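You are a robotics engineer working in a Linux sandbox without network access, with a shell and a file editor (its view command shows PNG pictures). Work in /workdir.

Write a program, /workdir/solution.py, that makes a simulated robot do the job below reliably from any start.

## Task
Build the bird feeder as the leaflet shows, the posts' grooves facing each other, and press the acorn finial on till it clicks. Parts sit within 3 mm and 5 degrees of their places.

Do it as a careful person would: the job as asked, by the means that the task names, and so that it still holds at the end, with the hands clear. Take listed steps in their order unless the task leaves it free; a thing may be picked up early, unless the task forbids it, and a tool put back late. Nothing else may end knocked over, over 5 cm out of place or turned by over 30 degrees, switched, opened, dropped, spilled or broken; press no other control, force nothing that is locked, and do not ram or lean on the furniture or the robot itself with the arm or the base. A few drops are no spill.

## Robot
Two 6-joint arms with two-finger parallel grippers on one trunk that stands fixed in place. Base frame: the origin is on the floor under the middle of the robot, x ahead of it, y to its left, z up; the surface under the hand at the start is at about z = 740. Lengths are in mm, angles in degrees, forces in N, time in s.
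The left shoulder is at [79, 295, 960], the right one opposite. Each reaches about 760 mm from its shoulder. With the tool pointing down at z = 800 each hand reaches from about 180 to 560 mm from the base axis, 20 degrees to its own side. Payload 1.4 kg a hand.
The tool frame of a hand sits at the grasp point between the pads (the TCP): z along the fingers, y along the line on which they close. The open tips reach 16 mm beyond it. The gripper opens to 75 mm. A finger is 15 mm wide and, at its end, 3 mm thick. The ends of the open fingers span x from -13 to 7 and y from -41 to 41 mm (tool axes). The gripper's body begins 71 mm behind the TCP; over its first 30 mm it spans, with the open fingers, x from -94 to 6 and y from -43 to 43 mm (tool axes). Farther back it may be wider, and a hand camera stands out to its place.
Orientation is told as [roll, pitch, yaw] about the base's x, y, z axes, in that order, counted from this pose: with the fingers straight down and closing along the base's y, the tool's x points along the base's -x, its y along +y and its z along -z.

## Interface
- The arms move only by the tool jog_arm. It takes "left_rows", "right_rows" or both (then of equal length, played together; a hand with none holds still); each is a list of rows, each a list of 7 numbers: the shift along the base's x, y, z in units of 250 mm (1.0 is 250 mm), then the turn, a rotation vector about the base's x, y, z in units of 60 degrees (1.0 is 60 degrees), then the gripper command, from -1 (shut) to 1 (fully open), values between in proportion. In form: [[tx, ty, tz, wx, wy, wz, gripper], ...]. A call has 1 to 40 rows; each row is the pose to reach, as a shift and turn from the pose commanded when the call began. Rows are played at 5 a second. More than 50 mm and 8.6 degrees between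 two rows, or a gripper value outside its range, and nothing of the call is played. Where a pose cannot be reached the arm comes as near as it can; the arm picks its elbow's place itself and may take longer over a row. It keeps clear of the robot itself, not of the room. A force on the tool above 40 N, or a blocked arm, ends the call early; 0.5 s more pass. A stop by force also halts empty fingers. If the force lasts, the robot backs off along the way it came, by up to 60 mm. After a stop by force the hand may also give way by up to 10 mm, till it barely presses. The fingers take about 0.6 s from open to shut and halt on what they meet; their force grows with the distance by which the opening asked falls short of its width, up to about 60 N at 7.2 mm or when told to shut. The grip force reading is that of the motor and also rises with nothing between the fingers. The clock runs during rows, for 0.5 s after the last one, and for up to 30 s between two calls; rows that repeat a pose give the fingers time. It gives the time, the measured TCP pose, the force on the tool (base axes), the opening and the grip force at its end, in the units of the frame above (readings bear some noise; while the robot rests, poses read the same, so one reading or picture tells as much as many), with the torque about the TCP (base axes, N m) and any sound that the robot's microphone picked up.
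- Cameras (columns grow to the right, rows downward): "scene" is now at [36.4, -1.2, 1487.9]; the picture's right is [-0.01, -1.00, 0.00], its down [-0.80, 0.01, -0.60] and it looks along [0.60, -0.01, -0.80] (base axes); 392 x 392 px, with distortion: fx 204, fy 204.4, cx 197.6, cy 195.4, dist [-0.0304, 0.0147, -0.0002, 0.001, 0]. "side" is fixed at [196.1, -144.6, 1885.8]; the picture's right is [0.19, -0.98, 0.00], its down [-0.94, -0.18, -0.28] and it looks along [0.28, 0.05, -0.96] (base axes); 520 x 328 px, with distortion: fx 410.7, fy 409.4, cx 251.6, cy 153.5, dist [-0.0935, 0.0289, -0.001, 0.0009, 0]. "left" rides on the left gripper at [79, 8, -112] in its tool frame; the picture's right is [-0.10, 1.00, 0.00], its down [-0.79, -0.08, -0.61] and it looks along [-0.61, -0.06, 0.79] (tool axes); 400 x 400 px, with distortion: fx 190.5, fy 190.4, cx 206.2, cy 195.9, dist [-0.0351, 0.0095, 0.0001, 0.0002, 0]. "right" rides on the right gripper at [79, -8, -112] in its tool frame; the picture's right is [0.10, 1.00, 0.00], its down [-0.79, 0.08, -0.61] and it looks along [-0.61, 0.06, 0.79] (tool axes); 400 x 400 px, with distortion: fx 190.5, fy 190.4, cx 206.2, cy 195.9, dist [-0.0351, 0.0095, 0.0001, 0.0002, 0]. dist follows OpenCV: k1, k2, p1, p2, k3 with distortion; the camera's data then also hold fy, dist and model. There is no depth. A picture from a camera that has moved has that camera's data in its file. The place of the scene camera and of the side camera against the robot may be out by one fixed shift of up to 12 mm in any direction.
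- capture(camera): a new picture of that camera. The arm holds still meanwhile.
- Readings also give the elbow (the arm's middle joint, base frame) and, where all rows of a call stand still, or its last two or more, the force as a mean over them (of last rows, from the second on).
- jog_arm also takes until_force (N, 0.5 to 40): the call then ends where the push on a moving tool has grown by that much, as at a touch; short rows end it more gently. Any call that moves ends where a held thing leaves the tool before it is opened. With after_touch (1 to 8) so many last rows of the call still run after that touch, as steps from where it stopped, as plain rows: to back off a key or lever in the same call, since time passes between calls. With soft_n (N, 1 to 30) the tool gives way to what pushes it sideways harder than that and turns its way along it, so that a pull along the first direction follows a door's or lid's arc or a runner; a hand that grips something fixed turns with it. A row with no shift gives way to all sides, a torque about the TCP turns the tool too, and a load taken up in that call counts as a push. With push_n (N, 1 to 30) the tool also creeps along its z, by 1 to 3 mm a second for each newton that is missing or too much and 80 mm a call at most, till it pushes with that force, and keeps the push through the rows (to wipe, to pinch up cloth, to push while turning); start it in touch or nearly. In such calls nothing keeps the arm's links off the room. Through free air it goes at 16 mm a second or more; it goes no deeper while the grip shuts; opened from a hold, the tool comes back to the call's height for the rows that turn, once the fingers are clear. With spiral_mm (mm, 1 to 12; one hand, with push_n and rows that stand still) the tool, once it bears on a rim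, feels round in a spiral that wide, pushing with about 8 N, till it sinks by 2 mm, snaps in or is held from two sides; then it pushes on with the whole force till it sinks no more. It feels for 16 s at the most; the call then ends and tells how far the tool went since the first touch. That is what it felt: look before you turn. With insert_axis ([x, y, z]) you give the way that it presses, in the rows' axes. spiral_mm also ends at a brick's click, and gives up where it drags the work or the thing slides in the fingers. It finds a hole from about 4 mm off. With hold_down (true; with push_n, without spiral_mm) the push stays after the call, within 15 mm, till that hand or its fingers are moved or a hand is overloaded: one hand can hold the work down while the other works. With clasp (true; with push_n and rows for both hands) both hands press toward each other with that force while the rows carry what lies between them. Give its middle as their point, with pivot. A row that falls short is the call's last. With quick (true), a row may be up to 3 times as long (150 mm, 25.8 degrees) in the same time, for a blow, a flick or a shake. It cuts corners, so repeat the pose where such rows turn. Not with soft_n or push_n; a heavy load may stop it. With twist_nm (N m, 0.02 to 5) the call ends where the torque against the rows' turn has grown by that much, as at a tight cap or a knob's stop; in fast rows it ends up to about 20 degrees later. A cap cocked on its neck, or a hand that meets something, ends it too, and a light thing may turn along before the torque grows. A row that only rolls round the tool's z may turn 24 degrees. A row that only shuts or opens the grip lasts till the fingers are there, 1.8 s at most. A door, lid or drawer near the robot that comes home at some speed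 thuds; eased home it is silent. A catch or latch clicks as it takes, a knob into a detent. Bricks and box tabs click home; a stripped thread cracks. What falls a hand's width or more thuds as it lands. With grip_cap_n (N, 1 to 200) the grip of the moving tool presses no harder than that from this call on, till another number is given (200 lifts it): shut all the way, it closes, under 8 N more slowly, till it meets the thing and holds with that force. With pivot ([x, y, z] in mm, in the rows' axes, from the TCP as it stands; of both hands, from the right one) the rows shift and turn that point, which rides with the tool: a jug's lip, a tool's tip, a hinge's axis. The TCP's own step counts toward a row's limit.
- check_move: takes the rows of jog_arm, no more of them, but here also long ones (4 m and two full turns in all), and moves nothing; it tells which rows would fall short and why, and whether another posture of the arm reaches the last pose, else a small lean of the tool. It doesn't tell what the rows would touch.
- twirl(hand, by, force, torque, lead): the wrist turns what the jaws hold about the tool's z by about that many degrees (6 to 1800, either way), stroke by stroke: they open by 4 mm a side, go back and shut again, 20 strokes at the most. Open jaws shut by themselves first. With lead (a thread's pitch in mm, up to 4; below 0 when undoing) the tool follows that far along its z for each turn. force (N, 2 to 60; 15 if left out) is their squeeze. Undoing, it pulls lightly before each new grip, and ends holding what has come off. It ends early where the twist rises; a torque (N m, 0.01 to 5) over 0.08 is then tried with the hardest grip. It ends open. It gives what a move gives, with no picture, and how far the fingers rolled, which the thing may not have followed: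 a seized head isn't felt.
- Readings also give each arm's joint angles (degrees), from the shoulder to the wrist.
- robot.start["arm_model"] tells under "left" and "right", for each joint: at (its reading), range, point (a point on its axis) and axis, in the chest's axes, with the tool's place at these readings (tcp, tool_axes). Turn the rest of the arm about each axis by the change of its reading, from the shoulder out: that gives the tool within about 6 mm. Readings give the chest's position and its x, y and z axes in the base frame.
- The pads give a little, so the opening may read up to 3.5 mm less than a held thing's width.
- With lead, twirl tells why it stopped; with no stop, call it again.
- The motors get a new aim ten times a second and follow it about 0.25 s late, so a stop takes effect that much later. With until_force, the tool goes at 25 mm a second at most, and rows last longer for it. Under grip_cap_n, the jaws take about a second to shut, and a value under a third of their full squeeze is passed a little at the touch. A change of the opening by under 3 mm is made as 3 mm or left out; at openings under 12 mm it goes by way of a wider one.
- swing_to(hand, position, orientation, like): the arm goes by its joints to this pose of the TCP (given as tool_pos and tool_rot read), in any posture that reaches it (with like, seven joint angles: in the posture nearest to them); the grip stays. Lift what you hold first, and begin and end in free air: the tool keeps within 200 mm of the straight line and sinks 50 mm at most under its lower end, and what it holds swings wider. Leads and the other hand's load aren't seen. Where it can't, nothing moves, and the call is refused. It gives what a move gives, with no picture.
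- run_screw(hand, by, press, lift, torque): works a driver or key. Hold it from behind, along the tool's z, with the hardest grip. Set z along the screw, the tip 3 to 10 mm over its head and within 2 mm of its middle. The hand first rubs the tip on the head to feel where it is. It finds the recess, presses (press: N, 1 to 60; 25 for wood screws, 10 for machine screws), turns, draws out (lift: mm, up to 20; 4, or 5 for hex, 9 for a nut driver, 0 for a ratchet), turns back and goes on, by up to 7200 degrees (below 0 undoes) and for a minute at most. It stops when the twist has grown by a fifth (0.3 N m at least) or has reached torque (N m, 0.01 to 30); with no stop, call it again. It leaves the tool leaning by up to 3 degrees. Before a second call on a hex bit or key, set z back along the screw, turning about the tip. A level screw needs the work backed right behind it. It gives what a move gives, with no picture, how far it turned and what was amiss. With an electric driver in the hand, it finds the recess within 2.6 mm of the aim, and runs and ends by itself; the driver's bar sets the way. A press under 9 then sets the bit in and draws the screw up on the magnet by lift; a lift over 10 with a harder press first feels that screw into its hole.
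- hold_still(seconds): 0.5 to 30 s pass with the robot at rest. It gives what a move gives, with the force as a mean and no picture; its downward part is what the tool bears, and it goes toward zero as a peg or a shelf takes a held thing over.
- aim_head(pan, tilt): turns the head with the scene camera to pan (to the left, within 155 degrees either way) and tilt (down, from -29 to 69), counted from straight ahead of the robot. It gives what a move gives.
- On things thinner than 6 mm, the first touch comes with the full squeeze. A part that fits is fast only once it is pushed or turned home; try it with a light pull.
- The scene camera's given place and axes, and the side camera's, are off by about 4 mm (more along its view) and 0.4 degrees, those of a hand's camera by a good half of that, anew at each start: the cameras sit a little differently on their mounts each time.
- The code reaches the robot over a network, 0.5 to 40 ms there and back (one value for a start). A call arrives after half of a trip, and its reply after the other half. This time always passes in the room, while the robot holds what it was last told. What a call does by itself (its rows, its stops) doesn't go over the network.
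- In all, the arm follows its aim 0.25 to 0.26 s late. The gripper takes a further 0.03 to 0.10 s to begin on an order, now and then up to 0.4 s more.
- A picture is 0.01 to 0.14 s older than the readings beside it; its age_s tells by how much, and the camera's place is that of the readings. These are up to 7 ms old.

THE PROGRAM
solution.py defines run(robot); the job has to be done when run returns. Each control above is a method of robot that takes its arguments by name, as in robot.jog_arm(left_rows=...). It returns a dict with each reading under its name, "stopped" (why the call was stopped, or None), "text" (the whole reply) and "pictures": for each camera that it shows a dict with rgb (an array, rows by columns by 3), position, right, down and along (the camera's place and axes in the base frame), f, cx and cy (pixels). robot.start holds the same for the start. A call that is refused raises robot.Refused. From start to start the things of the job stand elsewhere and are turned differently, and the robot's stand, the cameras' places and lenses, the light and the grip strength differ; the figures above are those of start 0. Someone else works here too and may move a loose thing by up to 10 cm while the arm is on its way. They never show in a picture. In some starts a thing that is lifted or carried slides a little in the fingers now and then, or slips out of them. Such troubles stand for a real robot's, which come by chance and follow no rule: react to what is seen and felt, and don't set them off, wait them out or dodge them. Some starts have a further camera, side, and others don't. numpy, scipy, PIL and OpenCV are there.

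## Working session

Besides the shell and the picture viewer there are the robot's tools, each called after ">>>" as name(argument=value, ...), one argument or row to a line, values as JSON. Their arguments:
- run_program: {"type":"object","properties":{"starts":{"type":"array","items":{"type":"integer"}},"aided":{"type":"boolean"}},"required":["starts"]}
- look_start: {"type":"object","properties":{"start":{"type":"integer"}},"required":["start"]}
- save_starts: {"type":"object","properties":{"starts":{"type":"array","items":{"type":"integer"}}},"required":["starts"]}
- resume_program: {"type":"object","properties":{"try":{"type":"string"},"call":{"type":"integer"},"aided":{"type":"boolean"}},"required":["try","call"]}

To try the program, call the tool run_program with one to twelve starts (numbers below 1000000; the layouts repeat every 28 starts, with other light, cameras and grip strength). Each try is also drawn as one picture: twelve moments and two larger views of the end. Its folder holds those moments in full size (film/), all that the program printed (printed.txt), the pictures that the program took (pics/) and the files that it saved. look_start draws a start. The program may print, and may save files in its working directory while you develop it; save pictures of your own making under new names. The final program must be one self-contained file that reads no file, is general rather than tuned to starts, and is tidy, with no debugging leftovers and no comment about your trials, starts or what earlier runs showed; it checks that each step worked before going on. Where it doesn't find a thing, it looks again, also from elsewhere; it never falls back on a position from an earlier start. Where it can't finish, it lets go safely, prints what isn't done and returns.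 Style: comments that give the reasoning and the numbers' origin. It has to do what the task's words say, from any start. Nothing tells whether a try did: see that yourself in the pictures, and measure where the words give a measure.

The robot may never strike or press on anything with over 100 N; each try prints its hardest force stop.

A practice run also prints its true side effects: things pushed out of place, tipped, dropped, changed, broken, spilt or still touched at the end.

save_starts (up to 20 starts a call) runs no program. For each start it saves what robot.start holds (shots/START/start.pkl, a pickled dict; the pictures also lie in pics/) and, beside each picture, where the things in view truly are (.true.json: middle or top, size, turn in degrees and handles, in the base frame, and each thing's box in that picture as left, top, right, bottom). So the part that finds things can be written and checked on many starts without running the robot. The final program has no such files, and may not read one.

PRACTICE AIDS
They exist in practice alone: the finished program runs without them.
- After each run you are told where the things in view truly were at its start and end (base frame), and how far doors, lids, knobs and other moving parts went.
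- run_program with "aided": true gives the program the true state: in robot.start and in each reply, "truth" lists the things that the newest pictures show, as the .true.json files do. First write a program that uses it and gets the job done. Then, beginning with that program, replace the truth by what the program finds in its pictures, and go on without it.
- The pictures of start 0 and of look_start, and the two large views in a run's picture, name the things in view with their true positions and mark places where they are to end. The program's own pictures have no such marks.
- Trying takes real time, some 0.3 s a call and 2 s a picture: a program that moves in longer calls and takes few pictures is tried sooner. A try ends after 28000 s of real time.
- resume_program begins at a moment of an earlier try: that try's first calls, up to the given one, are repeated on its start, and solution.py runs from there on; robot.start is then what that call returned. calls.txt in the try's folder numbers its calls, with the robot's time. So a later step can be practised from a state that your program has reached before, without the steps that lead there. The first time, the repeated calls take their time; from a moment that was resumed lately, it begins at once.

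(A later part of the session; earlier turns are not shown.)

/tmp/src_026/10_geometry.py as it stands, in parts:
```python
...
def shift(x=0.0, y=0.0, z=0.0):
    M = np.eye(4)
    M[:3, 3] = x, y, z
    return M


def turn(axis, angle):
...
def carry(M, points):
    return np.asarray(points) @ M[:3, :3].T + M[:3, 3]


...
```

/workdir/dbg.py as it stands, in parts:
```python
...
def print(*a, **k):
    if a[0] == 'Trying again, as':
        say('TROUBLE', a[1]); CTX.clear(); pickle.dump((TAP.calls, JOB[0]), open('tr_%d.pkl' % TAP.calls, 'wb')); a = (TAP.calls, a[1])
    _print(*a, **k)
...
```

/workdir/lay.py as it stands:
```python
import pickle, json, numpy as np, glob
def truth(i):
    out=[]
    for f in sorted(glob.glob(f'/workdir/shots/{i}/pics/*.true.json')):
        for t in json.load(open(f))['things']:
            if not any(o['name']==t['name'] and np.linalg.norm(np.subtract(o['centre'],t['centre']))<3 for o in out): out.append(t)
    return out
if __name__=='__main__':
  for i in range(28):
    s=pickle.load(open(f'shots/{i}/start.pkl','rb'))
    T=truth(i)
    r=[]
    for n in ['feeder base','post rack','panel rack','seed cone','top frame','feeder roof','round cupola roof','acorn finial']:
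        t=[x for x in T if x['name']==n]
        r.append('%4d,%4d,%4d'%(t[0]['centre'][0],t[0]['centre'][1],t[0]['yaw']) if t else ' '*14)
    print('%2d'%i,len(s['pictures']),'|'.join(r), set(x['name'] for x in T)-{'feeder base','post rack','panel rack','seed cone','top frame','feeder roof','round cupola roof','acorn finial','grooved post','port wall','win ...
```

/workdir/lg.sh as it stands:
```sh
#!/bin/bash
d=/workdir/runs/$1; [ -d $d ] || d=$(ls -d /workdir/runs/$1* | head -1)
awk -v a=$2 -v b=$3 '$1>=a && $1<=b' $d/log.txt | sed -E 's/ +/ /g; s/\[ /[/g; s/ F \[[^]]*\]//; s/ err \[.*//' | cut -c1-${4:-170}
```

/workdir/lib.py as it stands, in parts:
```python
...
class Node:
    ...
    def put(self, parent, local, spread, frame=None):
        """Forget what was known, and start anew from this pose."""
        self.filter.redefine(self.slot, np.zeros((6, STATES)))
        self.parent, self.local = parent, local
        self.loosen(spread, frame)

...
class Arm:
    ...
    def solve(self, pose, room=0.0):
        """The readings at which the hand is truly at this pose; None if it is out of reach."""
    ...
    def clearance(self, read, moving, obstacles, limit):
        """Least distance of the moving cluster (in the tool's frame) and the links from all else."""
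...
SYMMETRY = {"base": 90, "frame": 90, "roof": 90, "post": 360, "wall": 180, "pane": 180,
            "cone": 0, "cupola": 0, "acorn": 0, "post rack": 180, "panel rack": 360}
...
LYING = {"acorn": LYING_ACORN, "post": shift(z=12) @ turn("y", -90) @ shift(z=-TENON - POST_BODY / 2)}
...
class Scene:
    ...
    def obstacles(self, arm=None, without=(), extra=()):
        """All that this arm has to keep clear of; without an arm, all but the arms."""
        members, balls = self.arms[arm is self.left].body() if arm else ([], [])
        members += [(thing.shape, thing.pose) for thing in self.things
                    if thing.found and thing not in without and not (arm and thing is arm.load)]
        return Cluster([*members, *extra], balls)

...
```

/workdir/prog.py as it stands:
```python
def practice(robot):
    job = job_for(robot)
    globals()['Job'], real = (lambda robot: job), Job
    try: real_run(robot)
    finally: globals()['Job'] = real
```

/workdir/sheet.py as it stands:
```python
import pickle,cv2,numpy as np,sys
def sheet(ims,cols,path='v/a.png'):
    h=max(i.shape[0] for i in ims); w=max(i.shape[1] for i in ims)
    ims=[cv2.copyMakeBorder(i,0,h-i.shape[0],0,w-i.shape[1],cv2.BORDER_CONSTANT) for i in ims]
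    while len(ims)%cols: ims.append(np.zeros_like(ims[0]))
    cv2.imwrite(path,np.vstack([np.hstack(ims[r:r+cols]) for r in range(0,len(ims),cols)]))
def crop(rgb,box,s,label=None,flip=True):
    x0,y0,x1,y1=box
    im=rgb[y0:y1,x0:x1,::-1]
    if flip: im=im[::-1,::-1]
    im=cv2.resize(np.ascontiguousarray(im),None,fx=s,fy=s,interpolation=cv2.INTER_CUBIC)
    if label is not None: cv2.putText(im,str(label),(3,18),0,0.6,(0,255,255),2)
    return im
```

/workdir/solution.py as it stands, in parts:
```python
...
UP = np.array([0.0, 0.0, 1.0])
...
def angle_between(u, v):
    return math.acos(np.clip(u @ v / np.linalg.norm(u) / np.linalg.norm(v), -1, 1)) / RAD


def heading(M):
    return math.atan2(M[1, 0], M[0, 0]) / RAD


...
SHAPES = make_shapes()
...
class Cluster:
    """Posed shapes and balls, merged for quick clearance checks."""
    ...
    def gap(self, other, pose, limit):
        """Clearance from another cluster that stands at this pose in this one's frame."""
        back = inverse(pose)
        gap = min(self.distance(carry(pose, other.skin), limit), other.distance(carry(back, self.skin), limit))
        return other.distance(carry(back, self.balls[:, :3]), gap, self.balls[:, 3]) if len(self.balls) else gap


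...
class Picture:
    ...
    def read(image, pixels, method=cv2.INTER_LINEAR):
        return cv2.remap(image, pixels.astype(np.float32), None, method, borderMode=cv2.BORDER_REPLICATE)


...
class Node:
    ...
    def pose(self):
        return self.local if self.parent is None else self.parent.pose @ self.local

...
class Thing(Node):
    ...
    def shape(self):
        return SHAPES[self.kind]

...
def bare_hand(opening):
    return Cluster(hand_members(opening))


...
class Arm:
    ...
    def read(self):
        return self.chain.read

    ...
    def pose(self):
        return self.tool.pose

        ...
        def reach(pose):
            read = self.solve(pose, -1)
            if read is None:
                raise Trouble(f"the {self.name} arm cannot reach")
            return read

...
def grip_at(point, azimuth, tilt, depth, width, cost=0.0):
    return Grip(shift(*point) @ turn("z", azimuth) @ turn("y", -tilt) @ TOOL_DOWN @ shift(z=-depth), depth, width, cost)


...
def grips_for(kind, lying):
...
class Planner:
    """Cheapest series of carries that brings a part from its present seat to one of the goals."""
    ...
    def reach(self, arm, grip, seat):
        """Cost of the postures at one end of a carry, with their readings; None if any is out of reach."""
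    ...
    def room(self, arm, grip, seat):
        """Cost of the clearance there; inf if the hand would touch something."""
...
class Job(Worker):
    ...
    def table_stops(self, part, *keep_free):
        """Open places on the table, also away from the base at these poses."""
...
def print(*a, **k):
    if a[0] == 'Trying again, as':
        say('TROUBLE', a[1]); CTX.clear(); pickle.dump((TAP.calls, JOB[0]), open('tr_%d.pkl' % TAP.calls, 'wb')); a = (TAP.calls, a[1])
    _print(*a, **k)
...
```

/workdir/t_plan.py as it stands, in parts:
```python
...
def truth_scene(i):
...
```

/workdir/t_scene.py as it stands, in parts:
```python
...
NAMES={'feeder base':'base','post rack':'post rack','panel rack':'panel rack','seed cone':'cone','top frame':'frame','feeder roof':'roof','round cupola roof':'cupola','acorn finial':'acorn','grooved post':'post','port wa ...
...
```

```bash
cd /workdir && cat t_scene.py | head -30; cat > ld.py <<'EOF'
"""load(run, file) -> (g, job) with the current practice build"""
import sys, pickle, os
def load(run, name):
    os.makedirs('/tmp/rp', exist_ok=True); os.chdir('/tmp/rp')
    g = {'__name__': '__main__'}
    exec(open('/workdir/solution.py').read(), g)
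    class R:
        Refused = ValueError; start = {'t': 5}
    g['TAP'] = g['Tap'](R())
    return g, g['restore']('/workdir/runs/%s/%s.pkl' % (run, name))
EOF
cat > /tmp/a.py <<'EOF'
import sys; sys.path.insert(0,'/workdir')
from ld import load
g,job=load('026_start32','tr_293'); globals().update({k:v for k,v in g.items() if not k.startswith('__')})
sc=job.scene; p=Planner(sc,sc.roof); print(sc.roof.middle, heading(sc.roof.pose), len(job.table_stops(sc.roof)), sc.roof.shape.radius)
for gr in grips_for('roof',False):
    for arm in sc.arms:
        r=p.reach(arm,gr,p.origin)
        if r: print(arm.name, angle_between(gr.pose[:3,2],-UP), r[0], p.room(arm,gr,p.origin), r[1][0])
print(max(angle_between(gr.pose[:3,2],-UP) for gr in grips_for('roof',False)))
for t in range(60,101,5):
  for a in range(0,360,90):
    for d in (6,9,12,14):
        gr=grip_at((0,0,58),a,t,d,38); r=p.reach(sc.right,gr,p.origin)
        if r: print(t,a,d,round(r[0],1),p.room(sc.right,gr,p.origin),r[1][0], Cluster([(SHAPES['roof'],np.eye(4))]).gap(bare_hand(42),gr.pose,5.))
EOF
python3 /tmp/a.py
```

```text
import pickle,time,sys
from lib import *
from lay import truth
from sheet import *
np.set_printoptions(precision=2,suppress=True,linewidth=170)
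NAMES={'feeder base':'base','post rack':'post rack','panel rack':'panel rack','seed cone':'cone','top frame':'frame','feeder roof':'roof','round cupola roof':'cupola','acorn finial':'acorn','grooved post':'post','port wall':'wall','window pane':'pane'}
class Fake:
    def __init__(s,start): s.start=start; s.pics=start['pictures']
    def capture(s,camera): return {'pictures':{camera:s.pics[camera]}}
def draw(sc,view,rgb,scale=2,box=None,things=None):
    im=cv2.resize(np.ascontiguousarray(rgb[...,::-1]),None,fx=scale,fy=scale,interpolation=cv2.INTER_CUBIC)
    for t in things or sc.things:
        if not t.found: continue
        o=Outline(view.picture,view.camera.pose,[(t.shape,t.pose)],*sc.blockers(view.camera,[t]),spacing=2)
        if o.length:
            for p in o.pixels: cv2.circle(im,tuple(((p+.5)*scale-.5).round().astype(int)),0,(0,255,255) if t in view.seen else (255,0,255),-1)
    if box: im=im[box[1]*scale:box[3]*scale,box[0]*scale:box[2]*scale]
    return im
if __name__=='__main__':
  ims=[]
  for i in map(int,sys.argv[1:]):
    st=pickle.load(open(f'shots/{i}/start.pkl','rb')); sc=Scene(Fake(st)); v=sc.look(); t0=time.time(); out=[]
    T=truth(i)
    for th in sc.loose:
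        ok=sc.find(v,th); tr=[t for t in T if NAMES[t['name']]==th.kind]
        if not ok: out.append(th.kind+' --'); continue
        e=np.linalg.norm(th.middle[:2]-tr[0]['centre'][:2]) if tr else -1
        sym=SYMMETRY.get(th.kind) or 360
        ey=(heading(th.pose)-tr[0]['yaw']+sym/2)%sym-sym/2 if tr and SYMMETRY.get(th.kind) else 0
        out.append('%s %.2f %d/%d'%(th.kind,th.merit,e,ey))Traceback (most recent call last):
  File "/tmp/a.py", line 4, in <module>
    sc=job.scene; p=Planner(sc,sc.roof); print(sc.roof.middle, heading(sc.roof.pose), len(job.table_stops(sc.roof)), sc.roof.shape.radius)
                                         ~~~~~^^^^^^^^^^^^^^^^^^^^^^^^^^^^^^^^^^^^^^^^^^^^^^^^^^^^^^^^^^^^^^^^^^^^^^^^^^^^^^^^^^^^^^^^^^^^
  File "<string>", line 2468, in print
ValueError: The truth value of an array with more than one element is ambiguous. Use a.any() or a.all()
```

```bash
cd /workdir && sed -i "s/if a\[0\] == 'Trying again, as':/if a and isinstance(a[0], str) and a[0] == 'Trying again, as':/" dbg.py && ./build.sh dbg.py prog.py && python3 /tmp/a.py; sed -n 1,58p src/20_shapes.py; sed -n 112,229p src/20_shapes.py
```

```text
[ 781.5 -329.3  786.7] -36.45523609885852 0 119.6703806294607
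75.0
75 0 12 3.0 inf [  5.9  89.6  25.4  -4.3 -39.8 -10.8] 2.0
75 0 14 2.8 inf [  6.   88.2  28.2  -5.6 -39.9 -10.9] 2.0
80 0 6 3.2 inf [  6.   91.7  26.3 -13.8 -40.8  -6.7] 2.0
80 0 9 2.9 inf [  6.2  89.9  30.1 -15.7 -41.   -6.8] 2.0
80 0 12 2.8 inf [  6.4  88.3  33.2 -17.2 -41.1  -6.8] 2.0
80 0 14 2.7 inf [  6.5  87.4  35.  -18.1 -41.3  -6.9] 2.0
85 0 6 3.2 inf [  6.3  92.7  29.7 -24.7 -41.7  -2.4] 2.0
85 0 9 3.0 inf [  6.5  91.2  32.8 -26.3 -41.9  -2.4] 2.0
85 0 12 3.0 inf [  6.7  89.9  35.5 -27.7 -42.1  -2.5] 2.0
85 0 14 2.9 inf [  6.9  89.1  37.2 -28.5 -42.2  -2.5] 2.0
90 0 6 3.6 inf [  6.6  96.3  27.8 -33.1 -42.2   2.1] 2.0
90 0 9 3.4 inf [  6.8  94.8  31.1 -34.9 -42.4   2.1] 2.0
90 0 12 3.3 inf [  7.   93.4  34.  -36.4 -42.6   2.1] 2.0
90 0 14 3.2 inf [  7.2  92.7  35.6 -37.3 -42.7   2.1] 2.0
95 0 9 4.4 inf [  7.  101.4  23.  -40.2 -42.4   6.7] 2.0
95 0 12 3.9 inf [  7.2  99.4  27.3 -42.5 -42.6   6.7] 2.0
95 0 14 3.7 inf [  7.4  98.4  29.5 -43.7 -42.7   6.7] 2.0
# ---------------------------------------------------------------------------
# Shapes. Each is a union of convex solids (for sight lines and clearances)
# with the edges that a camera sees of it. The origin is the middle of the
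# underside. Sizes were measured by fitting these edges to close-up pictures.
# ---------------------------------------------------------------------------

MOST_FACES = 14


def square(half, z, half_y=None, at=(0, 0)):
    return np.array([(at[0] + half * i, at[1] + (half_y or half) * j, z) for i, j in CORNERS], float)


def circle(radius, z, count, at=(0, 0)):
    angles = np.arange(count) * 2 * math.pi / count
    return np.stack([at[0] + radius * np.cos(angles), at[1] + radius * np.sin(angles), np.full(count, z)], 1)


class Shape:
    def __init__(self, colour):
        self.colour = colour
        self.lines = np.zeros((0, 2, 3))
        self.lathes = []
        self.planes = np.zeros((0, MOST_FACES, 4))
        self.hulls, self.colours = [], []

    def solid(self, points, colour=None):
        faces = np.unique(ConvexHull(points).equations.round(4), axis=0)
        # Past a sharp edge the faces alone would make distances seem too short; the bounding box mends that.
        box = np.vstack([np.eye(3), -np.eye(3)])
        faces = np.vstack([faces, np.column_stack([box, -(points @ box.T).max(0)])])[:MOST_FACES]
        padded = np.tile([0.0, 0.0, 0.0, -1e4], (1, MOST_FACES, 1))
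        padded[0, :len(faces)] = faces
        self.planes = np.concatenate([self.planes, padded])
        self.hulls.append(np.array(points, float))
        self.colours.append(colour or self.colour)
        self.corners = np.concatenate(self.hulls)
        self.centre = (self.corners.min(0) + self.corners.max(0)) / 2
        self.radius = np.linalg.norm(self.corners - self.centre, axis=1).max()
        return self

    def box(self, half, low, high, half_y=None, at=(0, 0)):
        return self.solid(np.vstack([square(half, low, half_y, at), square(half, high, half_y, at)]))

    def fence(self, inner, outer, low, high):
        """Four bars round a square opening."""
        middle, half = (inner + outer) / 2, (outer - inner) / 2
        for sign in (1, -1):
            self.box(half, low, high, outer, (sign * middle, 0)).box(outer, low, high, half, (0, sign * middle))
        return self.wires(square(outer, low), square(outer, high)).wires(square(inner, low), square(inner, high))

    def loop(self, points):
        self.lines = np.concatenate([self.lines, np.stack([np.roll(points, 1, 0), points], 1)])
        return self

    def wires(self, lower, upper):
        self.lines = np.concatenate([self.lines, np.stack([lower, upper], 1)])
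        self.loop(lower).loop(upper)
            lower, upper = np.split(hull, 2)
            for a, b in ((lower, upper), (lower, np.roll(lower, 1, 0)), (upper, np.roll(upper, 1, 0))):
                count = int(np.linalg.norm(a - b, axis=1).max() / spacing) + 1
                points += [a + (b - a) * k / count for k in range(1, count)]
        points = np.concatenate(points)
        return points[np.unique((points / (spacing / 3)).round(), axis=0, return_index=True)[1]]


TABLE = 740.0           # height of the table, from the task
FLOOR = 24.0            # top of the base's floor
SOCKET = 50.0           # the sockets lie this far from the base's middle, both ways
TENON = 16.0            # length of a post's tenon
POST_BODY = 100.0       # from the tenon's shoulder to the pin's foot
FRAME_THICK = 12.0
ROOF_PLUG = 8.0         # the part of the roof that sinks into the frame
ROOF_BLOCK = (47.0, 66.0)
ROOF_PIN_TOP = 94.0
CUPOLA_HIGH = 18.0
PANEL_HALF, PANEL_HIGH = 42.3, 98.0
RACK_SLOTS = (-90.0, -30.0, 30.0, 90.0)
PANELS = ("wall", "wall", "pane", "pane")
SIDES = [turn("z", 90 * k) @ shift(0, SOCKET, FLOOR) for k in range(4)]


def make_shapes():
    base = Shape("oak").box(90, 0, FLOOR).fence(82, 90, 0, 32).loop(square(82, FLOOR))
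    base.lathe([(5, FLOOR), (5, 34.5), (3.7, 36)], creases=(0,))
    for i, j in CORNERS:
        base.loop(square(7.4, FLOOR, at=(i * SOCKET, j * SOCKET)))

    # The grooves are on the post's +x and +y faces.
    top = TENON + POST_BODY
    section = [(12, 12), (2.6, 12), (2.6, 7), (-2.6, 7), (-2.6, 12), (-12, 12), (-12, -12), (12, -12),
               (12, -2.6), (7, -2.6), (7, 2.6), (12, 2.6)]
    post = Shape("cedar").box(12, TENON, top).wires(*(np.array([(x, y, z) for x, y in section]) for z in (TENON, top)))
    post.prism(square(7, 0), square(7, TENON)).lathe([(4, top), (4, 125.5), (2.8, 127)])

    frame = Shape("cedar").fence(38, 63, 0, FRAME_THICK)
    for i, j in CORNERS:
        frame.loop(circle(4.8, FRAME_THICK, 12, (i * SOCKET, j * SOCKET)))

    low, high = ROOF_BLOCK
    roof = Shape("green").prism(square(80, ROOF_PLUG), square(80, 14)).prism(square(80, 14), square(19, low))
    roof.prism(square(19, low), square(19, high), "pale").box(37, 0, ROOF_PLUG)
    roof.lathe([(4, high), (4, 92.5), (2.8, ROOF_PIN_TOP)], creases=(0,), colour="cedar")

    slab = square(PANEL_HALF, 0, 2), square(PANEL_HALF, PANEL_HIGH, 2)
    return {
        "base": base, "post": post, "frame": frame, "roof": roof,
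        "wall": Shape("pale").prism(*slab),
        "pane": Shape("glass").prism(*slab),
        "cone": Shape("pale").lathe([(24, 0), (24, 14), (4, 36)], creases=(0, 1)),
        "cupola": Shape("green").lathe([(28, 0), (28, 9), (6, CUPOLA_HIGH)], creases=(0, 1))
                                .loop(circle(4.4, CUPOLA_HIGH, 12)),
        "acorn": Shape("red").lathe([(11, 0), (11, 10), (8.4, 13), (12, 20), (11.3, 26), (2, 36)], creases=(0,)),
        # The whole, as it will stand, with 12 mm to spare.
        "feeder": Shape("cedar").box(75, 0, 120).box(92, 120, 160).box(55, 160, 230),
        "post rack": Shape("pale").prism(square(120, 0, 30), square(120, 26, 30)),
        "panel rack": Shape("pale").prism(square(120, 0, 55), square(120, 28, 55)),
        "leaflet": Shape("paper").prism(square(96, 0, 210), square(1, 265, 210, (38, 0))),
    }


SHAPES = make_shapes()


def make_finger(sign):
    """One finger in the tool's axes with its pad at y = 0, as the other hand's camera shows it."""
    # Per height z: the rear edge's x, and the thickness at the front and at the rear.
    cuts = ((16, -5, 3, 3), (0, -21, 7, 11), (-22, -44, 13, 22), (-55, -90, 22, 46))
    rings = [np.array([(7, 0, z), (7, sign * front, z), (x, sign * rear, z), (x, 0, z)], float)
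             for z, x, front, rear in cuts]
    finger = Shape("dark")
    for lower, upper in zip(rings, rings[1:]):
        finger.solid(np.vstack([lower, upper]))
    return finger


FINGERS = {sign: make_finger(sign) for sign in (1, -1)}
GRIPPER_BODY = Shape("dark").box(52, -88, -50, 52, (-44, 0)).box(29, -170, -88, 29, (-44, 0))
# A 22 mm cube, pitched like its view and 8 mm to one side, on a boom; with 2 mm to spare.
HAND_CAMERA = Shape("dark").box(45, -130, -110, 10, (29, 0)).solid(
    carry(shift(85, 0, -120) @ turn("y", -38), np.vstack([square(13, -13, 22), square(13, 13, 22)])))


class Cluster:
    """Posed shapes and balls, merged for quick clearance checks."""

    def __init__(self, members, balls=()):
        hulls = [carry(pose, hull) for shape, pose in members for hull in shape.hulls]
        self.planes = np.concatenate([shape.planes @ inverse(pose) for shape, pose in members])
        self.low, self.high = np.array([hull.min(0) for hull in hulls]), np.array([hull.max(0) for hull in hulls])
        self.skin = np.concatenate([carry(pose, shape.skin) for shape, pose in members])
        self.balls = np.reshape(balls, (-1, 4))

    def distance(self, points, limit, radii=0.0):
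        """Least distance of the points (or balls) from the solids; limit if it is more than that."""
        radii = np.broadcast_to(radii, len(points))
        reach = (limit + radii)[:, None]
        inside = np.flatnonzero(((points + reach > self.low.min(0)) & (points - reach < self.high.max(0))).all(1))
        if not len(inside):
            return limit
        upper, lower = (points + reach)[inside], (points - reach)[inside]
        solids = np.flatnonzero(((upper.max(0) > self.low) & (lower.min(0) < self.high)).all(1))
        i, j = np.nonzero(((upper[:, None] > self.low[solids]) & (lower[:, None] < self.high[solids])).all(2))
        if not len(i):
            return limit
        planes, i = self.planes[solids[j]], inside[i]
        heights = np.einsum("nfk,nk->nf", planes[..., :3], points[i]) + planes[..., 3]
        return min(limit, (heights.max(1) - radii[i]).min())

    def gap(self, other, pose, limit):
        """Clearance from another cluster that stands at this pose in this one's frame."""
        back = inverse(pose)
        gap = min(self.distance(carry(pose, other.skin), limit), other.distance(carry(back, self.skin), limit))
        return other.distance(carry(back, self.balls[:, :3]), gap, self.balls[:, 3]) if len(self.balls) else gap
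```

```bash
cd /workdir && sed -n 60,163p src/10_geometry.py; cat > /tmp/b.py <<'EOF'
import sys; sys.path.insert(0,'/workdir')
from t_plan import *
import collections
R=collections.defaultdict(list)
for i in range(28):
    for t in truth(i):
        k=NAMES[t['name']]; R[k].append(min(math.dist(t['centre'][:2],(79,s*295)) for s in (1,-1)))
for k,v in R.items(): print(k, np.sort(v).round()[::-1][:8], np.min(v).round())
job=truth_scene(0); sc=job.scene
for t in sc.things: t.found=False
for th in (sc.cone,sc.cupola,sc.frame,sc.roof,sc.acorn,sc.base):
    out=[]
    for yaw in (0,15,30,45) if SYMMETRY[th.kind] else (0,45,90) if th is sc.acorn else (0,):
        ok=[]
        for r in range(100,860,10):
            th.put(None,shift(79+r*.94,-295+r*.34,740)@turn('z',yaw+20)@LYING.get(th.kind,np.eye(4)),np.zeros(6))
            p=Planner(sc,th)
            if p.carry(p.origin,[p.origin])[1] is sc.right: ok.append(r)
        out.append((min(ok),max(ok)))
    print(th.kind,out)
EOF
python3 /tmp/b.py
```

```text
    return axis / sine * math.atan2(sine, cosine) / RAD


def difference(A, B):
    """Shift and rotation vector, in the outer frame's axes, that take B to A."""
    return np.concatenate([A[:3, 3] - B[:3, 3], rotation_vector(A @ inverse(B))])


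def blend(A, B, share):
    return nudge(difference(B, A) * share, A[:3, 3]) @ A


def angle_between(u, v):
    return math.acos(np.clip(u @ v / np.linalg.norm(u) / np.linalg.norm(v), -1, 1)) / RAD


def heading(M):
    return math.atan2(M[1, 0], M[0, 0]) / RAD


def cross_matrix(v):
    return np.array([[0, -v[2], v[1]], [v[2], 0, -v[0]], [-v[1], v[0], 0]])


def twists(frame):
    """Twists about the world's origin for unit shifts along, and turns about, a frame's axes."""
    out = np.zeros((6, 6))
    out[:3, :3] = out[3:, 3:] = frame[:3, :3]
    out[:3, 3:] = cross_matrix(frame[:3, 3]) @ frame[:3, :3] * RAD
    return out


# ---------------------------------------------------------------------------
# Arm kinematics. Lengths and ranges are those of robot.start["arm_model"];
# signs are chosen so that one set of formulas serves both arms.
# ---------------------------------------------------------------------------

TOOL_DOWN = np.diag([-1.0, 1.0, -1.0, 1.0])
WRIST_TO_TCP = np.array([44.0, 0.0, 166.3])
UPPER_ARM, FOREARM, FOREARM_BEND, WRIST_LINK = 264.0, math.hypot(245, 60), math.atan2(60, 245), 74.0
# The elbow is straight at 13.8 degrees and is kept from it, as it would flip there.
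JOINT_LOW = np.array([-140.0, -88.0, 18.0, -88.0, -88.0, -118.0])
JOINT_HIGH = np.array([140.0, 118.0, 175.0, 88.0, 88.0, 118.0])


def from_roll_pitch_yaw(position, angles):
    return shift(*position) @ turn("z", angles[2]) @ turn("y", angles[1]) @ turn("x", angles[0]) @ TOOL_DOWN


def chain(side, q):
    """Points on the six joint axes, their directions, and the tool's pose."""
    waist = shift(60, 300 * side, 960) @ turn("z", q[0])
    upper = waist @ shift(20) @ turn("y", q[1])
    fore = upper @ shift(z=UPPER_ARM) @ turn("y", q[2] - 90)
    link = fore @ shift(245, 0, 60) @ turn("y", q[3] - 90)
    wrist = link @ shift(z=-WRIST_LINK) @ turn("x", q[4])
    tool = wrist @ turn("z", q[5]) @ TOOL_DOWN @ shift(*WRIST_TO_TCP)
    points = np.array([M[:3, 3] for M in (waist, upper, fore, link, wrist, wrist)])
    axes = np.array([UP, upper[:3, 1], fore[:3, 1], link[:3, 1], wrist[:3, 0], wrist[:3, 2]])
    return points, axes, tool


def jacobian(side, q, point):
    """Shift of a point that rides with the tool, and the tool's turn, per degree of each joint."""
    points, axes, _ = chain(side, q)
    return np.vstack([np.cross(axes, point - points).T * RAD, axes.T])


def joint_angles(side, tool):
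    """Closed-form inverse of chain(), elbow up; None beyond the arm's length."""
    x, y, z = tool[:3, 3] - tool[:3, :3] @ WRIST_TO_TCP - (60, 300 * side, 960)
    yaw = math.atan2(y, x) / RAD
    M = turn("z", -yaw) @ tool @ TOOL_DOWN
    pitch = math.atan2(M[0, 2], M[2, 2])
    out = math.hypot(x, y) - 20 + WRIST_LINK * math.sin(pitch)
    up = z + WRIST_LINK * math.cos(pitch)
    cosine = (out ** 2 + up ** 2 - UPPER_ARM ** 2 - FOREARM ** 2) / (2 * UPPER_ARM * FOREARM)
    if abs(cosine) > 1:
        return None
    bend = math.acos(cosine)
    shoulder = math.atan2(out, up) - math.atan2(FOREARM * math.sin(bend), UPPER_ARM + FOREARM * cosine)
    elbow = bend + FOREARM_BEND
    rest = (shoulder, elbow, pitch + math.pi - shoulder - elbow,
            math.asin(max(-1.0, min(1.0, -M[1, 2]))), math.atan2(M[1, 0], M[1, 1]))
    return np.array([yaw] + [a / RAD for a in rest])


def own_weight_torques(side, q):
    """Torques (N m) of the arm's weight about its joints; rough masses do, they only shape the sag."""
    points, axes, tool = chain(side, q)
    masses = ((1.5, (points[1] + points[2]) / 2), (1.0, (points[2] + points[3]) / 2),
              (0.45, (points[3] + points[4]) / 2), (1.2, carry(tool, (-40, 0, -105))))
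    torques = np.zeros(6)
    for link, (mass, centre) in zip((2, 3, 4, 6), masses):
        lever = centre - points[:link]
        torques[:link] += mass * 0.00981 * (lever[:, 0] * axes[:link, 1] - lever[:, 1] * axes[:link, 0])
    return torques


def joint_room(q):
    """Degrees from the nearest joint limit."""
    return min((q - JOINT_LOW).min(), (JOINT_HIGH - q).min())


base [590. 531. 511. 500. 499. 498. 489. 482.] 362.0
cone [635. 604. 596. 587. 562. 561. 536. 534.] 214.0
post [648. 642. 641. 639. 598. 597. 584. 581.] 362.0
wall [431. 407. 403. 400. 385. 369. 369. 367.] 183.0
pane [480. 438. 400. 392. 389. 387. 387. 385.] 204.0
frame [450. 385. 385. 373. 365. 363. 355. 354.] 215.0
roof [666. 642. 640. 600. 597. 594. 587. 581.] 428.0
cupola [606. 605. 579. 577. 573. 534. 517. 478.] 183.0
acorn [661. 615. 605. 572. 558. 522. 520. 512.] 206.0
panel rack [418. 399. 381. 368. 368. 340. 333. 332.] 204.0
post rack [579. 562. 541. 531. 529. 526. 518. 498.] 374.0Traceback (most recent call last):
  File "/tmp/b.py", line 17, in <module>
    p=Planner(sc,th)
  File "/workdir/lib.py", line 1612, in __init__
    self.obstacles = scene.obstacles(without=[part, *scene.riders(part)], extra=to_come)
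                     ~~~~~~~~~~~~~~~^^^^^^^^^^^^^^^^^^^^^^^^^^^^^^^^^^^^^^^^^^^^^^^^^^^^
  File "/workdir/lib.py", line 1294, in obstacles
    return Cluster([*members, *extra], balls)
  File "/workdir/lib.py", line 365, in __init__
    self.planes = np.concatenate([shape.planes @ inverse(pose) for shape, pose in members])
                  ~~~~~~~~~~~~~~^^^^^^^^^^^^^^^^^^^^^^^^^^^^^^^^^^^^^^^^^^^^^^^^^^^^^^^^^^^
ValueError: need at least one array to concatenate
```

```bash
cd /workdir && cat > /tmp/b.py <<'EOF'
import sys; sys.path.insert(0,'/workdir')
from t_plan import *
job=truth_scene(0); sc=job.scene
for t in sc.things: t.found=t is sc.leaflet
sc.leaflet.put(None,shift(1200,0,740),np.zeros(6))
for th in (sc.cone,sc.cupola,sc.frame,sc.roof,sc.acorn,sc.base):
    out=[]
    for yaw in (0,15,30,45) if SYMMETRY[th.kind] else (0,45,90) if th is sc.acorn else (0,):
        ok=[]
        for r in range(100,900,10):
            th.put(None,shift(79+r*.97,-295+r*.24,740)@turn('z',yaw+14)@LYING.get(th.kind,np.eye(4)),np.zeros(6))
            p=Planner(sc,th)
            if p.carry(p.origin,[p.origin])[1]: ok.append(r)
        out.append((min(ok),max(ok)))
    print(th.kind,out)
# the bare reach of the fingertips over the table
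for z in (746,752,765,800,825,850):
    best=[]
    for t in range(0,100,5):
        for r in range(860,500,-5):
            pose=grip_at((79+r,-300,z),0,t,12,10).pose; q=sc.right.solve(pose,2.5)
            if q is not None and sc.right.clearance(q,bare_hand(60),sc.obstacles(),5)>1.5 and sc.right.clearance(q,bare_hand(None),sc.obstacles(),8)>5: best.append((r,t)); break
    print(z,sorted(best)[-3:])
EOF
python3 /tmp/b.py
```

```text
cone [(120, 670)]
cupola [(120, 670)]
frame [(100, 670), (100, 680), (100, 680), (100, 670)]
roof [(120, 730), (120, 720), (130, 700), (120, 670)]
acorn [(100, 680), (110, 680), (100, 670)]
base [(100, 770), (100, 790), (100, 780), (100, 760)]
746 []
752 [(640, 40), (660, 45), (680, 50)]
765 [(660, 45), (680, 50), (695, 55)]
800 [(710, 60), (725, 65), (735, 70)]
825 [(735, 70), (745, 75), (750, 80)]
850 [(755, 80), (760, 85), (760, 90)]
```

```bash
cd /workdir && ./lg.sh 026_start27 204 222 190; echo; ./lg.sh 026_start30 208 226 150
```

```text
 204 402.7 confirm base True 3247/0.89/0.89/21 
 204 402.7 pic 57 base:1270/0.91/12 panel:396/0.89/3 post :150/0.99/3 post:644/0.94/5 post:534/0.85/1 roof:217/0.92/1 pane:163/0.56/0 pane:182/0.76/0 wall:199/0.78/1 rel [0. 0. 0.] [0. 0. 0.
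 204 402.7 confirm post True 409/0.97/0.91/2 rel [-0.4 0.1 0. ] [-0.2 -0.1 0. ] gap 42.2 doubt [0.3, 0.2, 0.1, 0.1, 0.2, 0.5]
 204 402.7 misfit 0.17 
 204 402.7 SEATED rel [-0.4 0.1 0. ] [-0.2 -0.1 0. ] gap 42.2
 204 402.7 CHECKPOINT 05
 204 402.7 PICK wall right tilt 55 [462. 221.8 797.4]
 205 411.2 travel l [206.9 512.8 1014. ] q [54.6 6.7 90.6 82.7 0.2 0.5]
 206 418.1 travel r [476.9 122.4 913.5] q [37.8 64.4 26.2 59.1 37.5 51. ]
 207 418.1 confirm panel rack False 1532/0.31/0.66/2 
 207 418.1 TROUBLE the panel rack is not where it was
 207 418.1 RECOVER panel rack 0
 207 418.1 RELOCATE panel rack
 208 424.7 travel r [215.5 -492.9 1011.4] q [-54.2 7.1 90.1 82.8 -0.1 -0.5]
 209 424.7 pic 59 base:341/0.95/0 post :173/0.94/0 roof:265/0.76/0 frame:256/0.83/0 
 209 424.7 find panel rack True 0.80 [476.2 196.9 754. ] 113
 210 430.3 travel l [454.4 219.7 901.4] q [-13.5 27.5 87.5 51.9 -10.8 -51.2]
 211 430.3 pic 60 post :321/0.99/4 base:291/0.92/2 post:156/0.69/1 
 211 430.3 find panel rack True 0.97 [473.8 194. 754. ] 114
 211 430.3 PICK wall right tilt 55 [462.2 222.2 797.2]
 212 436.8 travel l [203.4 510.6 1013.2] q [54.8 6.7 90.5 82.6 -0.1 0.2]
 213 443.7 travel r [472.1 122.4 908.7] q [38.1 64.7 26.6 58.9 37.3 50.2]
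 214 443.7 confirm panel rack False 1666/0.43/0.82/9 
 214 443.7 TROUBLE the panel rack is not where it was
 214 443.7 RECOVER panel rack 0
 214 443.7 RELOCATE panel rack
 215 450.3 travel r [213.3 -494.8 1010.5] q [-54.6 6.6 90.8 82.5 -0.1 -0.3]
 216 450.3 pic 62 base:341/0.94/0 post :172/0.94/0 roof:261/0.78/0 frame:256/0.87/0 
 216 450.3 find panel rack True 0.81 [474. 195.4 754. ] 114
 217 455.8 travel l [452.5 218. 902.9] q [-13.5 27.2 87.2 52.1 -10.7 -51.4]
 218 455.8 pic 63 post :323/0.99/3 base:294/0.90/0 post:156/0.67/0 
 218 455.8 find panel rack True 1.01 [472.4 193.2 754. ] 114
 218 455.8 PICK wall right tilt 55 [460.8 221.4 797.2]
 219 462.5 travel l [202.3 509.5 1012.5] q [54.8 7.1 90.2 82.8 0. 0.3]
 220 469.4 travel r [469.4 120.5 909.3] q [38.2 61.2 33.3 55.2 37.2 50.2]
 221 469.4 confirm panel rack True 1686/0.83/0.88/3 
 221 469.4 pic 64 panel:391/0.97/16 pane:356/0.88/1 pane:487/0.85/1 wall:181/0.81/2 
 221 469.4 confirm wall True 263/0.92/0.99/0 
 222 475.1 travel r [439. 212. 864.4] q [59.4 56.5 60.4 10.2 -31.3 -25.6]

 208 446.9 pic 58 cupol:199/0.96/0 
 208 446.9 confirm frame True 1554/0.95/0.93/1 
 209 448.3 line r miss [1.5 -0.2 0.5] 
 210 449.8 grip 0 gap 24.1 
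 211 451.2 !! stopped in row 6 (right hand): the held thing left the tool; the commanded pose is now the measured one ['stopped in row 6 (right hand):
 211 451.2 TROUBLE the frame is not where it was
 211 451.2 RECOVER frame 0
 212 452.7 grip 43.0 gap 43.2 
 213 455.2 line r miss [0.2 0.2 0.4] 
 213 455.2 RELOCATE frame
 214 458.0 travel r [219.3 -492.2 1010.2] q [-54.6 6.7 90.8 82.6 -0.5 -0.5]
 215 458.0 pic 59 panel:264/0.93/1 base:321/0.85/1 post :215/0.98/1 roof:330/0.77/1 
 215 458.0 find frame True 1.01 [330.1 -356.2 746. ] -13
 216 461.6 travel r [316.9 -319.1 849.9] q [4.3 -7.9 143. 27.3 -27.2 -61.7]
 217 461.6 pic 60 roof:361/0.93/2 cupol:316/0.98/1 
 217 461.6 find frame True 1.19 [330.5 -357.4 746. ] -13
 217 461.6 PICK frame right tilt 0 [330.5 -357.4 746. ]
 218 464.7 travel r [341.7 -308.2 802.7] q [-3.8 20.8 123. 32.8 -1. -9.8]
 219 464.7 pic 61 cupol:191/0.95/2 
 219 464.7 confirm frame False 1394/0.23/0.40/11 
 219 464.7 TROUBLE the frame is not where it was
 219 464.7 RECOVER frame 0
 220 467.4 line r miss [0.9 0.2 1.1] 
 220 467.4 RELOCATE frame
 221 470.1 travel r [220.5 -492.9 1011.4] q [-54.8 6.6 90.5 82.6 -0.1 -0.2]
 222 470.1 pic 62 panel:264/0.96/0 base:321/0.82/0 post :215/0.98/0 roof:330/0.77/0 
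 222 470.1 find frame True 0.96 [270.8 -331.4 746. ] -13
 223 473.5 travel r [271.7 -319.7 856.9] q [-7.1 -13.6 143.7 37.4 -12.2 -52.8]
 224 473.5 pic 63 roof:213/0.93/0 cupol:291/0.93/3 
 224 473.5 find frame True 1.10 [270.6 -332.4 746. ] -13
 224 473.5 PICK frame right tilt 10 [270.6 -332.4 746. ]
 225 481.1 travel r [316.2 -353. 801.5] q [-10. 8.8 138.1 29.3 9.3 85.8]
 226 481.1 pic 64 roof:272/0.98/1 
 226 481.1 confirm frame True 1223/0.91/0.84/1 
```

```bash
cd /workdir && ./lg.sh 026_start27 250 257 200; echo; ./lg.sh 026_start32 163 203 160 | grep -v " pic \|travel\|confirm base"; ./lg.sh 026_start24 0 17 150 | grep -i "cone\|travel"
```

```text
 250 535.9 line l miss [0.7 0. 1.8] 
 251 537.4 grip 0 gap 3.2 
 252 539.5 line l miss [0.1 -0.2 1.1] 
 252 539.5 SEAT wall [439.7 -35. 764. ]
 253 544.6 travel l [452.1 -28.5 974.6] q [-50.3 53.3 31.9 77. 42.6 62.8]
 254 544.6 confirm base True 1554/0.80/0.87/1 
 254 544.6 pic 73 panel:362/0.93/2 post :318/0.97/1 base:395/0.77/1 post:290/0.91/2 post:545/0.98/10 pane:245/0.92/0 wall:233/1.00/4 pane:268/0.86/1 rel [0.3 -1.3 123.2] [-0.6 0.2 -0. ] gap 3.2
 254 544.6 confirm wall True 526/0.88/0.94/1 rel [-11.2 -1.2 114.5] [-0.4 6.4 -0.1] gap 3.2 doubt [0.8, 0.4, 1.4, 0.3, 0.9, 0.2]
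 254 544.6 SECOND LOOK
 255 551.9 travel r [400.9 -258.5 987.1] q [-15. 13.2 98.1 72.1 58.8 96.3]
 256 551.9 confirm base True 1896/0.92/0.89/3 
 256 551.9 pic 74 base:446/0.93/1 post :184/0.91/1 post:316/0.93/4 post:313/0.96/3 post:393/0.92/0 post:251/0.97/0 rel [-11.1 -1.2 114.2] [-0.5 6.4 -0.1] gap 3.2
 256 551.9 confirm wall True 224/0.72/0.93/1 rel [-10.3 -1.2 115.4] [-0.4 7.2 -0.1] gap 3.2 doubt [0.2, 0.2, 0.3, 0.1, 0.2, 0.1]
 256 551.9 TROUBLE the left arm cannot reach
 256 551.9 SEAT wall [415. -101.4 764. ]
 257 559.0 travel r [214.2 -494.6 1011.9] q [-54.5 6.9 90.4 82.8 -0. -0.4]

 163 325.6 line l miss [0.7 0.2 0.8] 
 164 327.1 grip 0 gap 3.0 
 165 329.3 line l miss [0.8 0. 1.4] 
 165 329.3 SEAT wall [497.9 -33.5 764. ]
 167 334.8 confirm wall True 509/0.89/1.00/1 rel [-1.2 -0.2 123.8] [0. 1. 0.1] gap 3.0 doubt [0.2, 0.3, 0.4, 0.4, 0.1, 0.1]
 167 334.8 SECOND LOOK
 169 341.6 confirm wall True 299/0.73/0.87/0 rel [-1.5 -0.2 122.8] [0.1 0.8 0.1] gap 3.0 doubt [0.6, 0.4, 0.2, 0.3, 0.4, 0.4]
 170 343.2 line l miss [-0.4 -0.3 1.9] rel [-0.6 -0.5 112.1] [-0.5 0.2 0. ] gap 3.0 
 171 343.2 confirm wall True 511/0.87/1.00/0 rel [-0.5 -1.2 111.5] [-0.6 0.4 0.1] gap 3.0 doubt [0.2, 0.4, 0.2, 0.3, 0.1, 0.1]
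 172 346.0 line l miss [-1.1 -0.3 -0.2] rel [5.5 0.6 115. ] [-0.3 -12.2 -0.1] gap 3.0 
 173 347.5 stroke True corner [7.2 1.2 -4.4] rel [6.3 1.1 104.5] [0. -12.1 -0.1] gap 3.0
 174 353.3 stroke True corner [-5.1 -0.1 -8.5] rel [-5.1 0.2 91. ] [0.2 -0.7 -0.5] gap 3.0
 174 353.3 sweep
 175 358.1 stroke True corner [0.6 1.8 -8.9] rel [0.6 1.8 91.1] [0.3 -0.4 -0.3] gap 3.0
 175 358.1 ENTER wall True [0. 0.]
 176 362.2 stroke True corner [1.9 0.3 -94.1] rel [1.9 0.3 5.9] [-0.1 -0.4 0.1] gap 3.0
 177 365.4 stroke True corner [0. -0. -25.] rel [0. -0. 75.] [-0.2 0. -0. ] gap 3.0
 177 365.4 sweep
 178 370.1 stroke True corner [0.9 -1.1 -17.1] rel [0.9 -1.1 82.9] [-0.6 -0. -0.1] gap 3.0
 179 373.9 stroke True corner [2.5 0.9 -94.2] rel [2.5 0.9 5.8] [0.1 -0.6 -0. ] gap 3.0
 180 377.1 stroke True corner [0.7 -0.2 -21.3] rel [0.7 -0.2 78.7] [-0.1 -0.2 -0.1] gap 3.0
 180 377.1 sweep
 181 381.8 stroke True corner [0.3 0.7 -12.4] rel [0.3 0.7 87.6] [-0.1 -0.2 -0. ] gap 3.0
 182 385.8 stroke True corner [2.3 0.5 -94.1] rel [2.3 0.5 5.9] [-0. -0.5 0. ] gap 3.0
 183 388.9 stroke True corner [0.9 0.9 -17.7] rel [0.9 0.9 82.3] [0.3 -0.2 -0.1] gap 3.0
 183 388.9 sweep
 184 393.7 stroke True corner [-2.1 -0.3 -14.8] rel [-2.1 -0.3 85.2] [0.1 0. -0. ] gap 3.0
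 185 397.6 stroke True corner [1.9 0.2 -94.3] rel [1.9 0.2 5.7] [-0. -0.5 0.1] gap 3.0
 186 400.8 stroke True corner [-0.2 -1.9 -24. ] rel [-0.2 -1.9 76. ] [-0.3 0. -0.3] gap 3.0
 186 400.8 sweep
 187 405.6 stroke True corner [-0.6 -0.5 -17.2] rel [-0.6 -0.5 82.8] [-0.2 0.1 0.1] gap 3.0
 187 405.6 LOWER wall False
 188 407.7 line l miss [0.2 0.2 -0.2] rel [0.3 -0.5 124.2] [-0.2 -0.1 -0.4] gap 3.0 
 188 407.7 TROUBLE the wall does not go home
 188 407.7 SEAT wall [497.9 -33.7 764. ]
 191 416.9 confirm wall True 513/0.88/1.00/0 rel [0.5 0.9 126.6] [0.2 0.3 -0. ] gap 3.0 doubt [0.2, 0.4, 0.2, 0.3, 0.1, 0.1]
 191 416.9 SECOND LOOK
 193 423.2 confirm wall True 279/0.59/0.85/3 rel [-0.6 1.1 120.7] [0.3 0.6 0. ] gap 3.0 doubt [0.6, 0.4, 0.2, 0.3, 0.4, 0.4]
 194 424.7 line l miss [-0.1 0.6 1.4] rel [0.3 -0.5 112.6] [-0.3 0.2 -0.1] gap 3.0 
 195 424.7 confirm wall True 528/0.87/0.99/0 rel [0.7 -1.1 111.9] [-0.5 0.3 -0.3] gap 3.0 doubt [0.2, 0.4, 0.3, 0.3, 0.1, 0.1]
 196 427.8 line l miss [0.6 -0.8 0.7] rel [5.7 -0.8 114.3] [-0.1 -12.5 -0. ] gap 3.0 
 197 429.3 stroke True corner [7.8 0.6 -5.7] rel [6.8 0.4 103.4] [0.1 -12.4 -0.2] gap 3.0
 198 435.1 stroke True corner [-5.8 -0.4 -10. ] rel [-5.8 -0.2 89.7] [0.2 -0.5 -0.3] gap 3.0
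 198 435.1 sweep
 199 439.9 stroke True corner [-0.5 0.9 -13.6] rel [-0.5 0.9 86.4] [-0.1 -0.2 -0. ] gap 3.0
 199 439.9 ENTER wall True [0. 0.]
 200 443.8 stroke True corner [0.7 -0.5 -100.1] rel [0.7 -0.5 -0.1] [-0.1 -0.1 0.2] gap 3.0
 200 443.8 LOWER wall True
 201 445.4 grip 22.0 gap 21.9 rel [0. -0.2 0. ] [-0. 0. -0.3] gap 21.9
 202 447.1 line l miss [2.5 -0.5 5.1] rel [0. -0.2 0. ] [-0. 0. -0.3] gap 21.9 
 203 447.1 confirm wall True 131/0.75/1.00/0 rel [-0.8 -0.6 -0.3] [-0.6 1. -0.4] gap 21.9 doubt [3.0, 2.2, 0.4, 0.6, 2.8, 3.0]
 203 447.1 misfit 0.24 
 203 447.1 SEATED rel [-0.8 -0.6 -0.3] [-0.6 1. -0.4] gap 21.9
 203 447.1 CHECKPOINT 06
 203 447.1 PICK wall left tilt 25 [370.2 276.9 797.1]
 1 3.8 travel l [208.4 510.8 1008.4] q [54.6 6.6 91.1 82.1 0.5 0.4]
 2 7.6 travel r [210.1 -510.6 1008.6] q [-54.3 6.8 90.8 82.3 -0.5 -0.6]
 3 7.6 find cone True 0.92 [349.5 -786.8 758. ] -0
 4 15.0 travel r [291.4 -419.8 921.7] q [-21.4 -15.5 132.8 38.8 -17.8 -34.7]
 6 19.1 travel r [341.9 -158.9 931.9] q [27.2 -3.8 121.9 33.9 -3.6 -10.4]
 8 23.3 travel r [200.2 -517.4 1008.6] q [-54.7 6.9 91.1 82.4 -0.1 -0.2]
 9 28.1 travel l [294.8 288.4 929.5] q [7.3 -15.4 129.8 53. -27.4 -64.2]
 11 31.6 travel l [382.2 -34.6 932.8] q [-43.7 24.1 88. 38.9 -8.9 -13.2]
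 12 31.6 PICK cone right tilt 30 [349.7 -786.9 758. ]
 13 37.4 travel l [211.3 500. 1008.4] q [54.6 7. 90.7 82.5 -0.1 0.6]
 14 40.5 travel r [353. -756.6 857.1] q [-54.6 50. 64.1 39.8 -11.7 -26.1]
 15 40.5 confirm cone False 206/0.39/0.85/3 
 15 40.5 TROUBLE the cone is not where it was
 15 40.5 RECOVER cone 0
 16 43.5 RELOCATE cone
 17 46.5 travel r [203.3 -514.9 1010.6] q [-53.9 6.9 90.6 82.8 -0.1 -1. ]
```

```bash
cd /workdir && python3 show.py 026_start27 58,61,64 -s 1.3 2>&1 | tail -3 || true; cat show.py | head -30
```

```text
    ns=[n for x in a for n in (range(int(x.split('-')[0]),int(x.split('-')[1])+1) if '-' in x else [int(x)])]
                                                                                                    ~~~^^^
ValueError: invalid literal for int() with base 10: '58,61,64'
"""show.py RUN n n n ... [-s scale] [-b x0,y0,x1,y1] [-r]: sheet of the program's pictures with the fitted edges"""
import sys,pickle,glob,cv2,numpy as np
from sheet import sheet
a=sys.argv[1:]; run=glob.glob('runs/%s*'%a.pop(0))[0]; s=1.5; box=(60,20,340,260); raw=False; cols=None
def opt(f):
    if f in a: i=a.index(f); v=a[i+1]; del a[i:i+2]; return v
s=float(opt('-s') or s); b=opt('-b'); box=tuple(map(int,b.split(','))) if b else box; cols=opt('-c')
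if '-r' in a: a.remove('-r'); raw=True
S=pickle.load(open(run+'/shots.pkl','rb')); ims=[]
ns=[n for x in a for n in (range(int(x.split('-')[0]),int(x.split('-')[1])+1) if '-' in x else [int(x)])]
for n in ns:
    if n>=len(S): break
    call,(cam,p),pts=S[n]
    im=cv2.resize(np.ascontiguousarray(p['rgb'][...,::-1]),None,fx=s,fy=s,interpolation=cv2.INTER_CUBIC)
    for P,seen in ([] if raw else pts):
        for q in ((P+.5)*s-.5).round().astype(int): cv2.circle(im,tuple(q),0 if s<2.5 else 1,(0,255,255) if seen else (255,0,255),-1)
    bx=box if cam!='scene' or b else (60,70,340,310)
    im=im[int(bx[1]*s):int(bx[3]*s),int(bx[0]*s):int(bx[2]*s)]
    if cam!='scene': im=np.ascontiguousarray(im[::-1,::-1])
    cv2.putText(im,'%d %s c%d'%(n,cam[0],call),(3,14),0,0.5,(0,255,0),1); ims.append(im)
sheet(ims,int(cols or max(1,min(len(ims),1700//ims[0].shape[1]))))
```

```bash
cd /workdir && python3 show.py 026_start27 58 61 64 -s 1.3 -b 0,0,400,400
```

```text
(no output)
```

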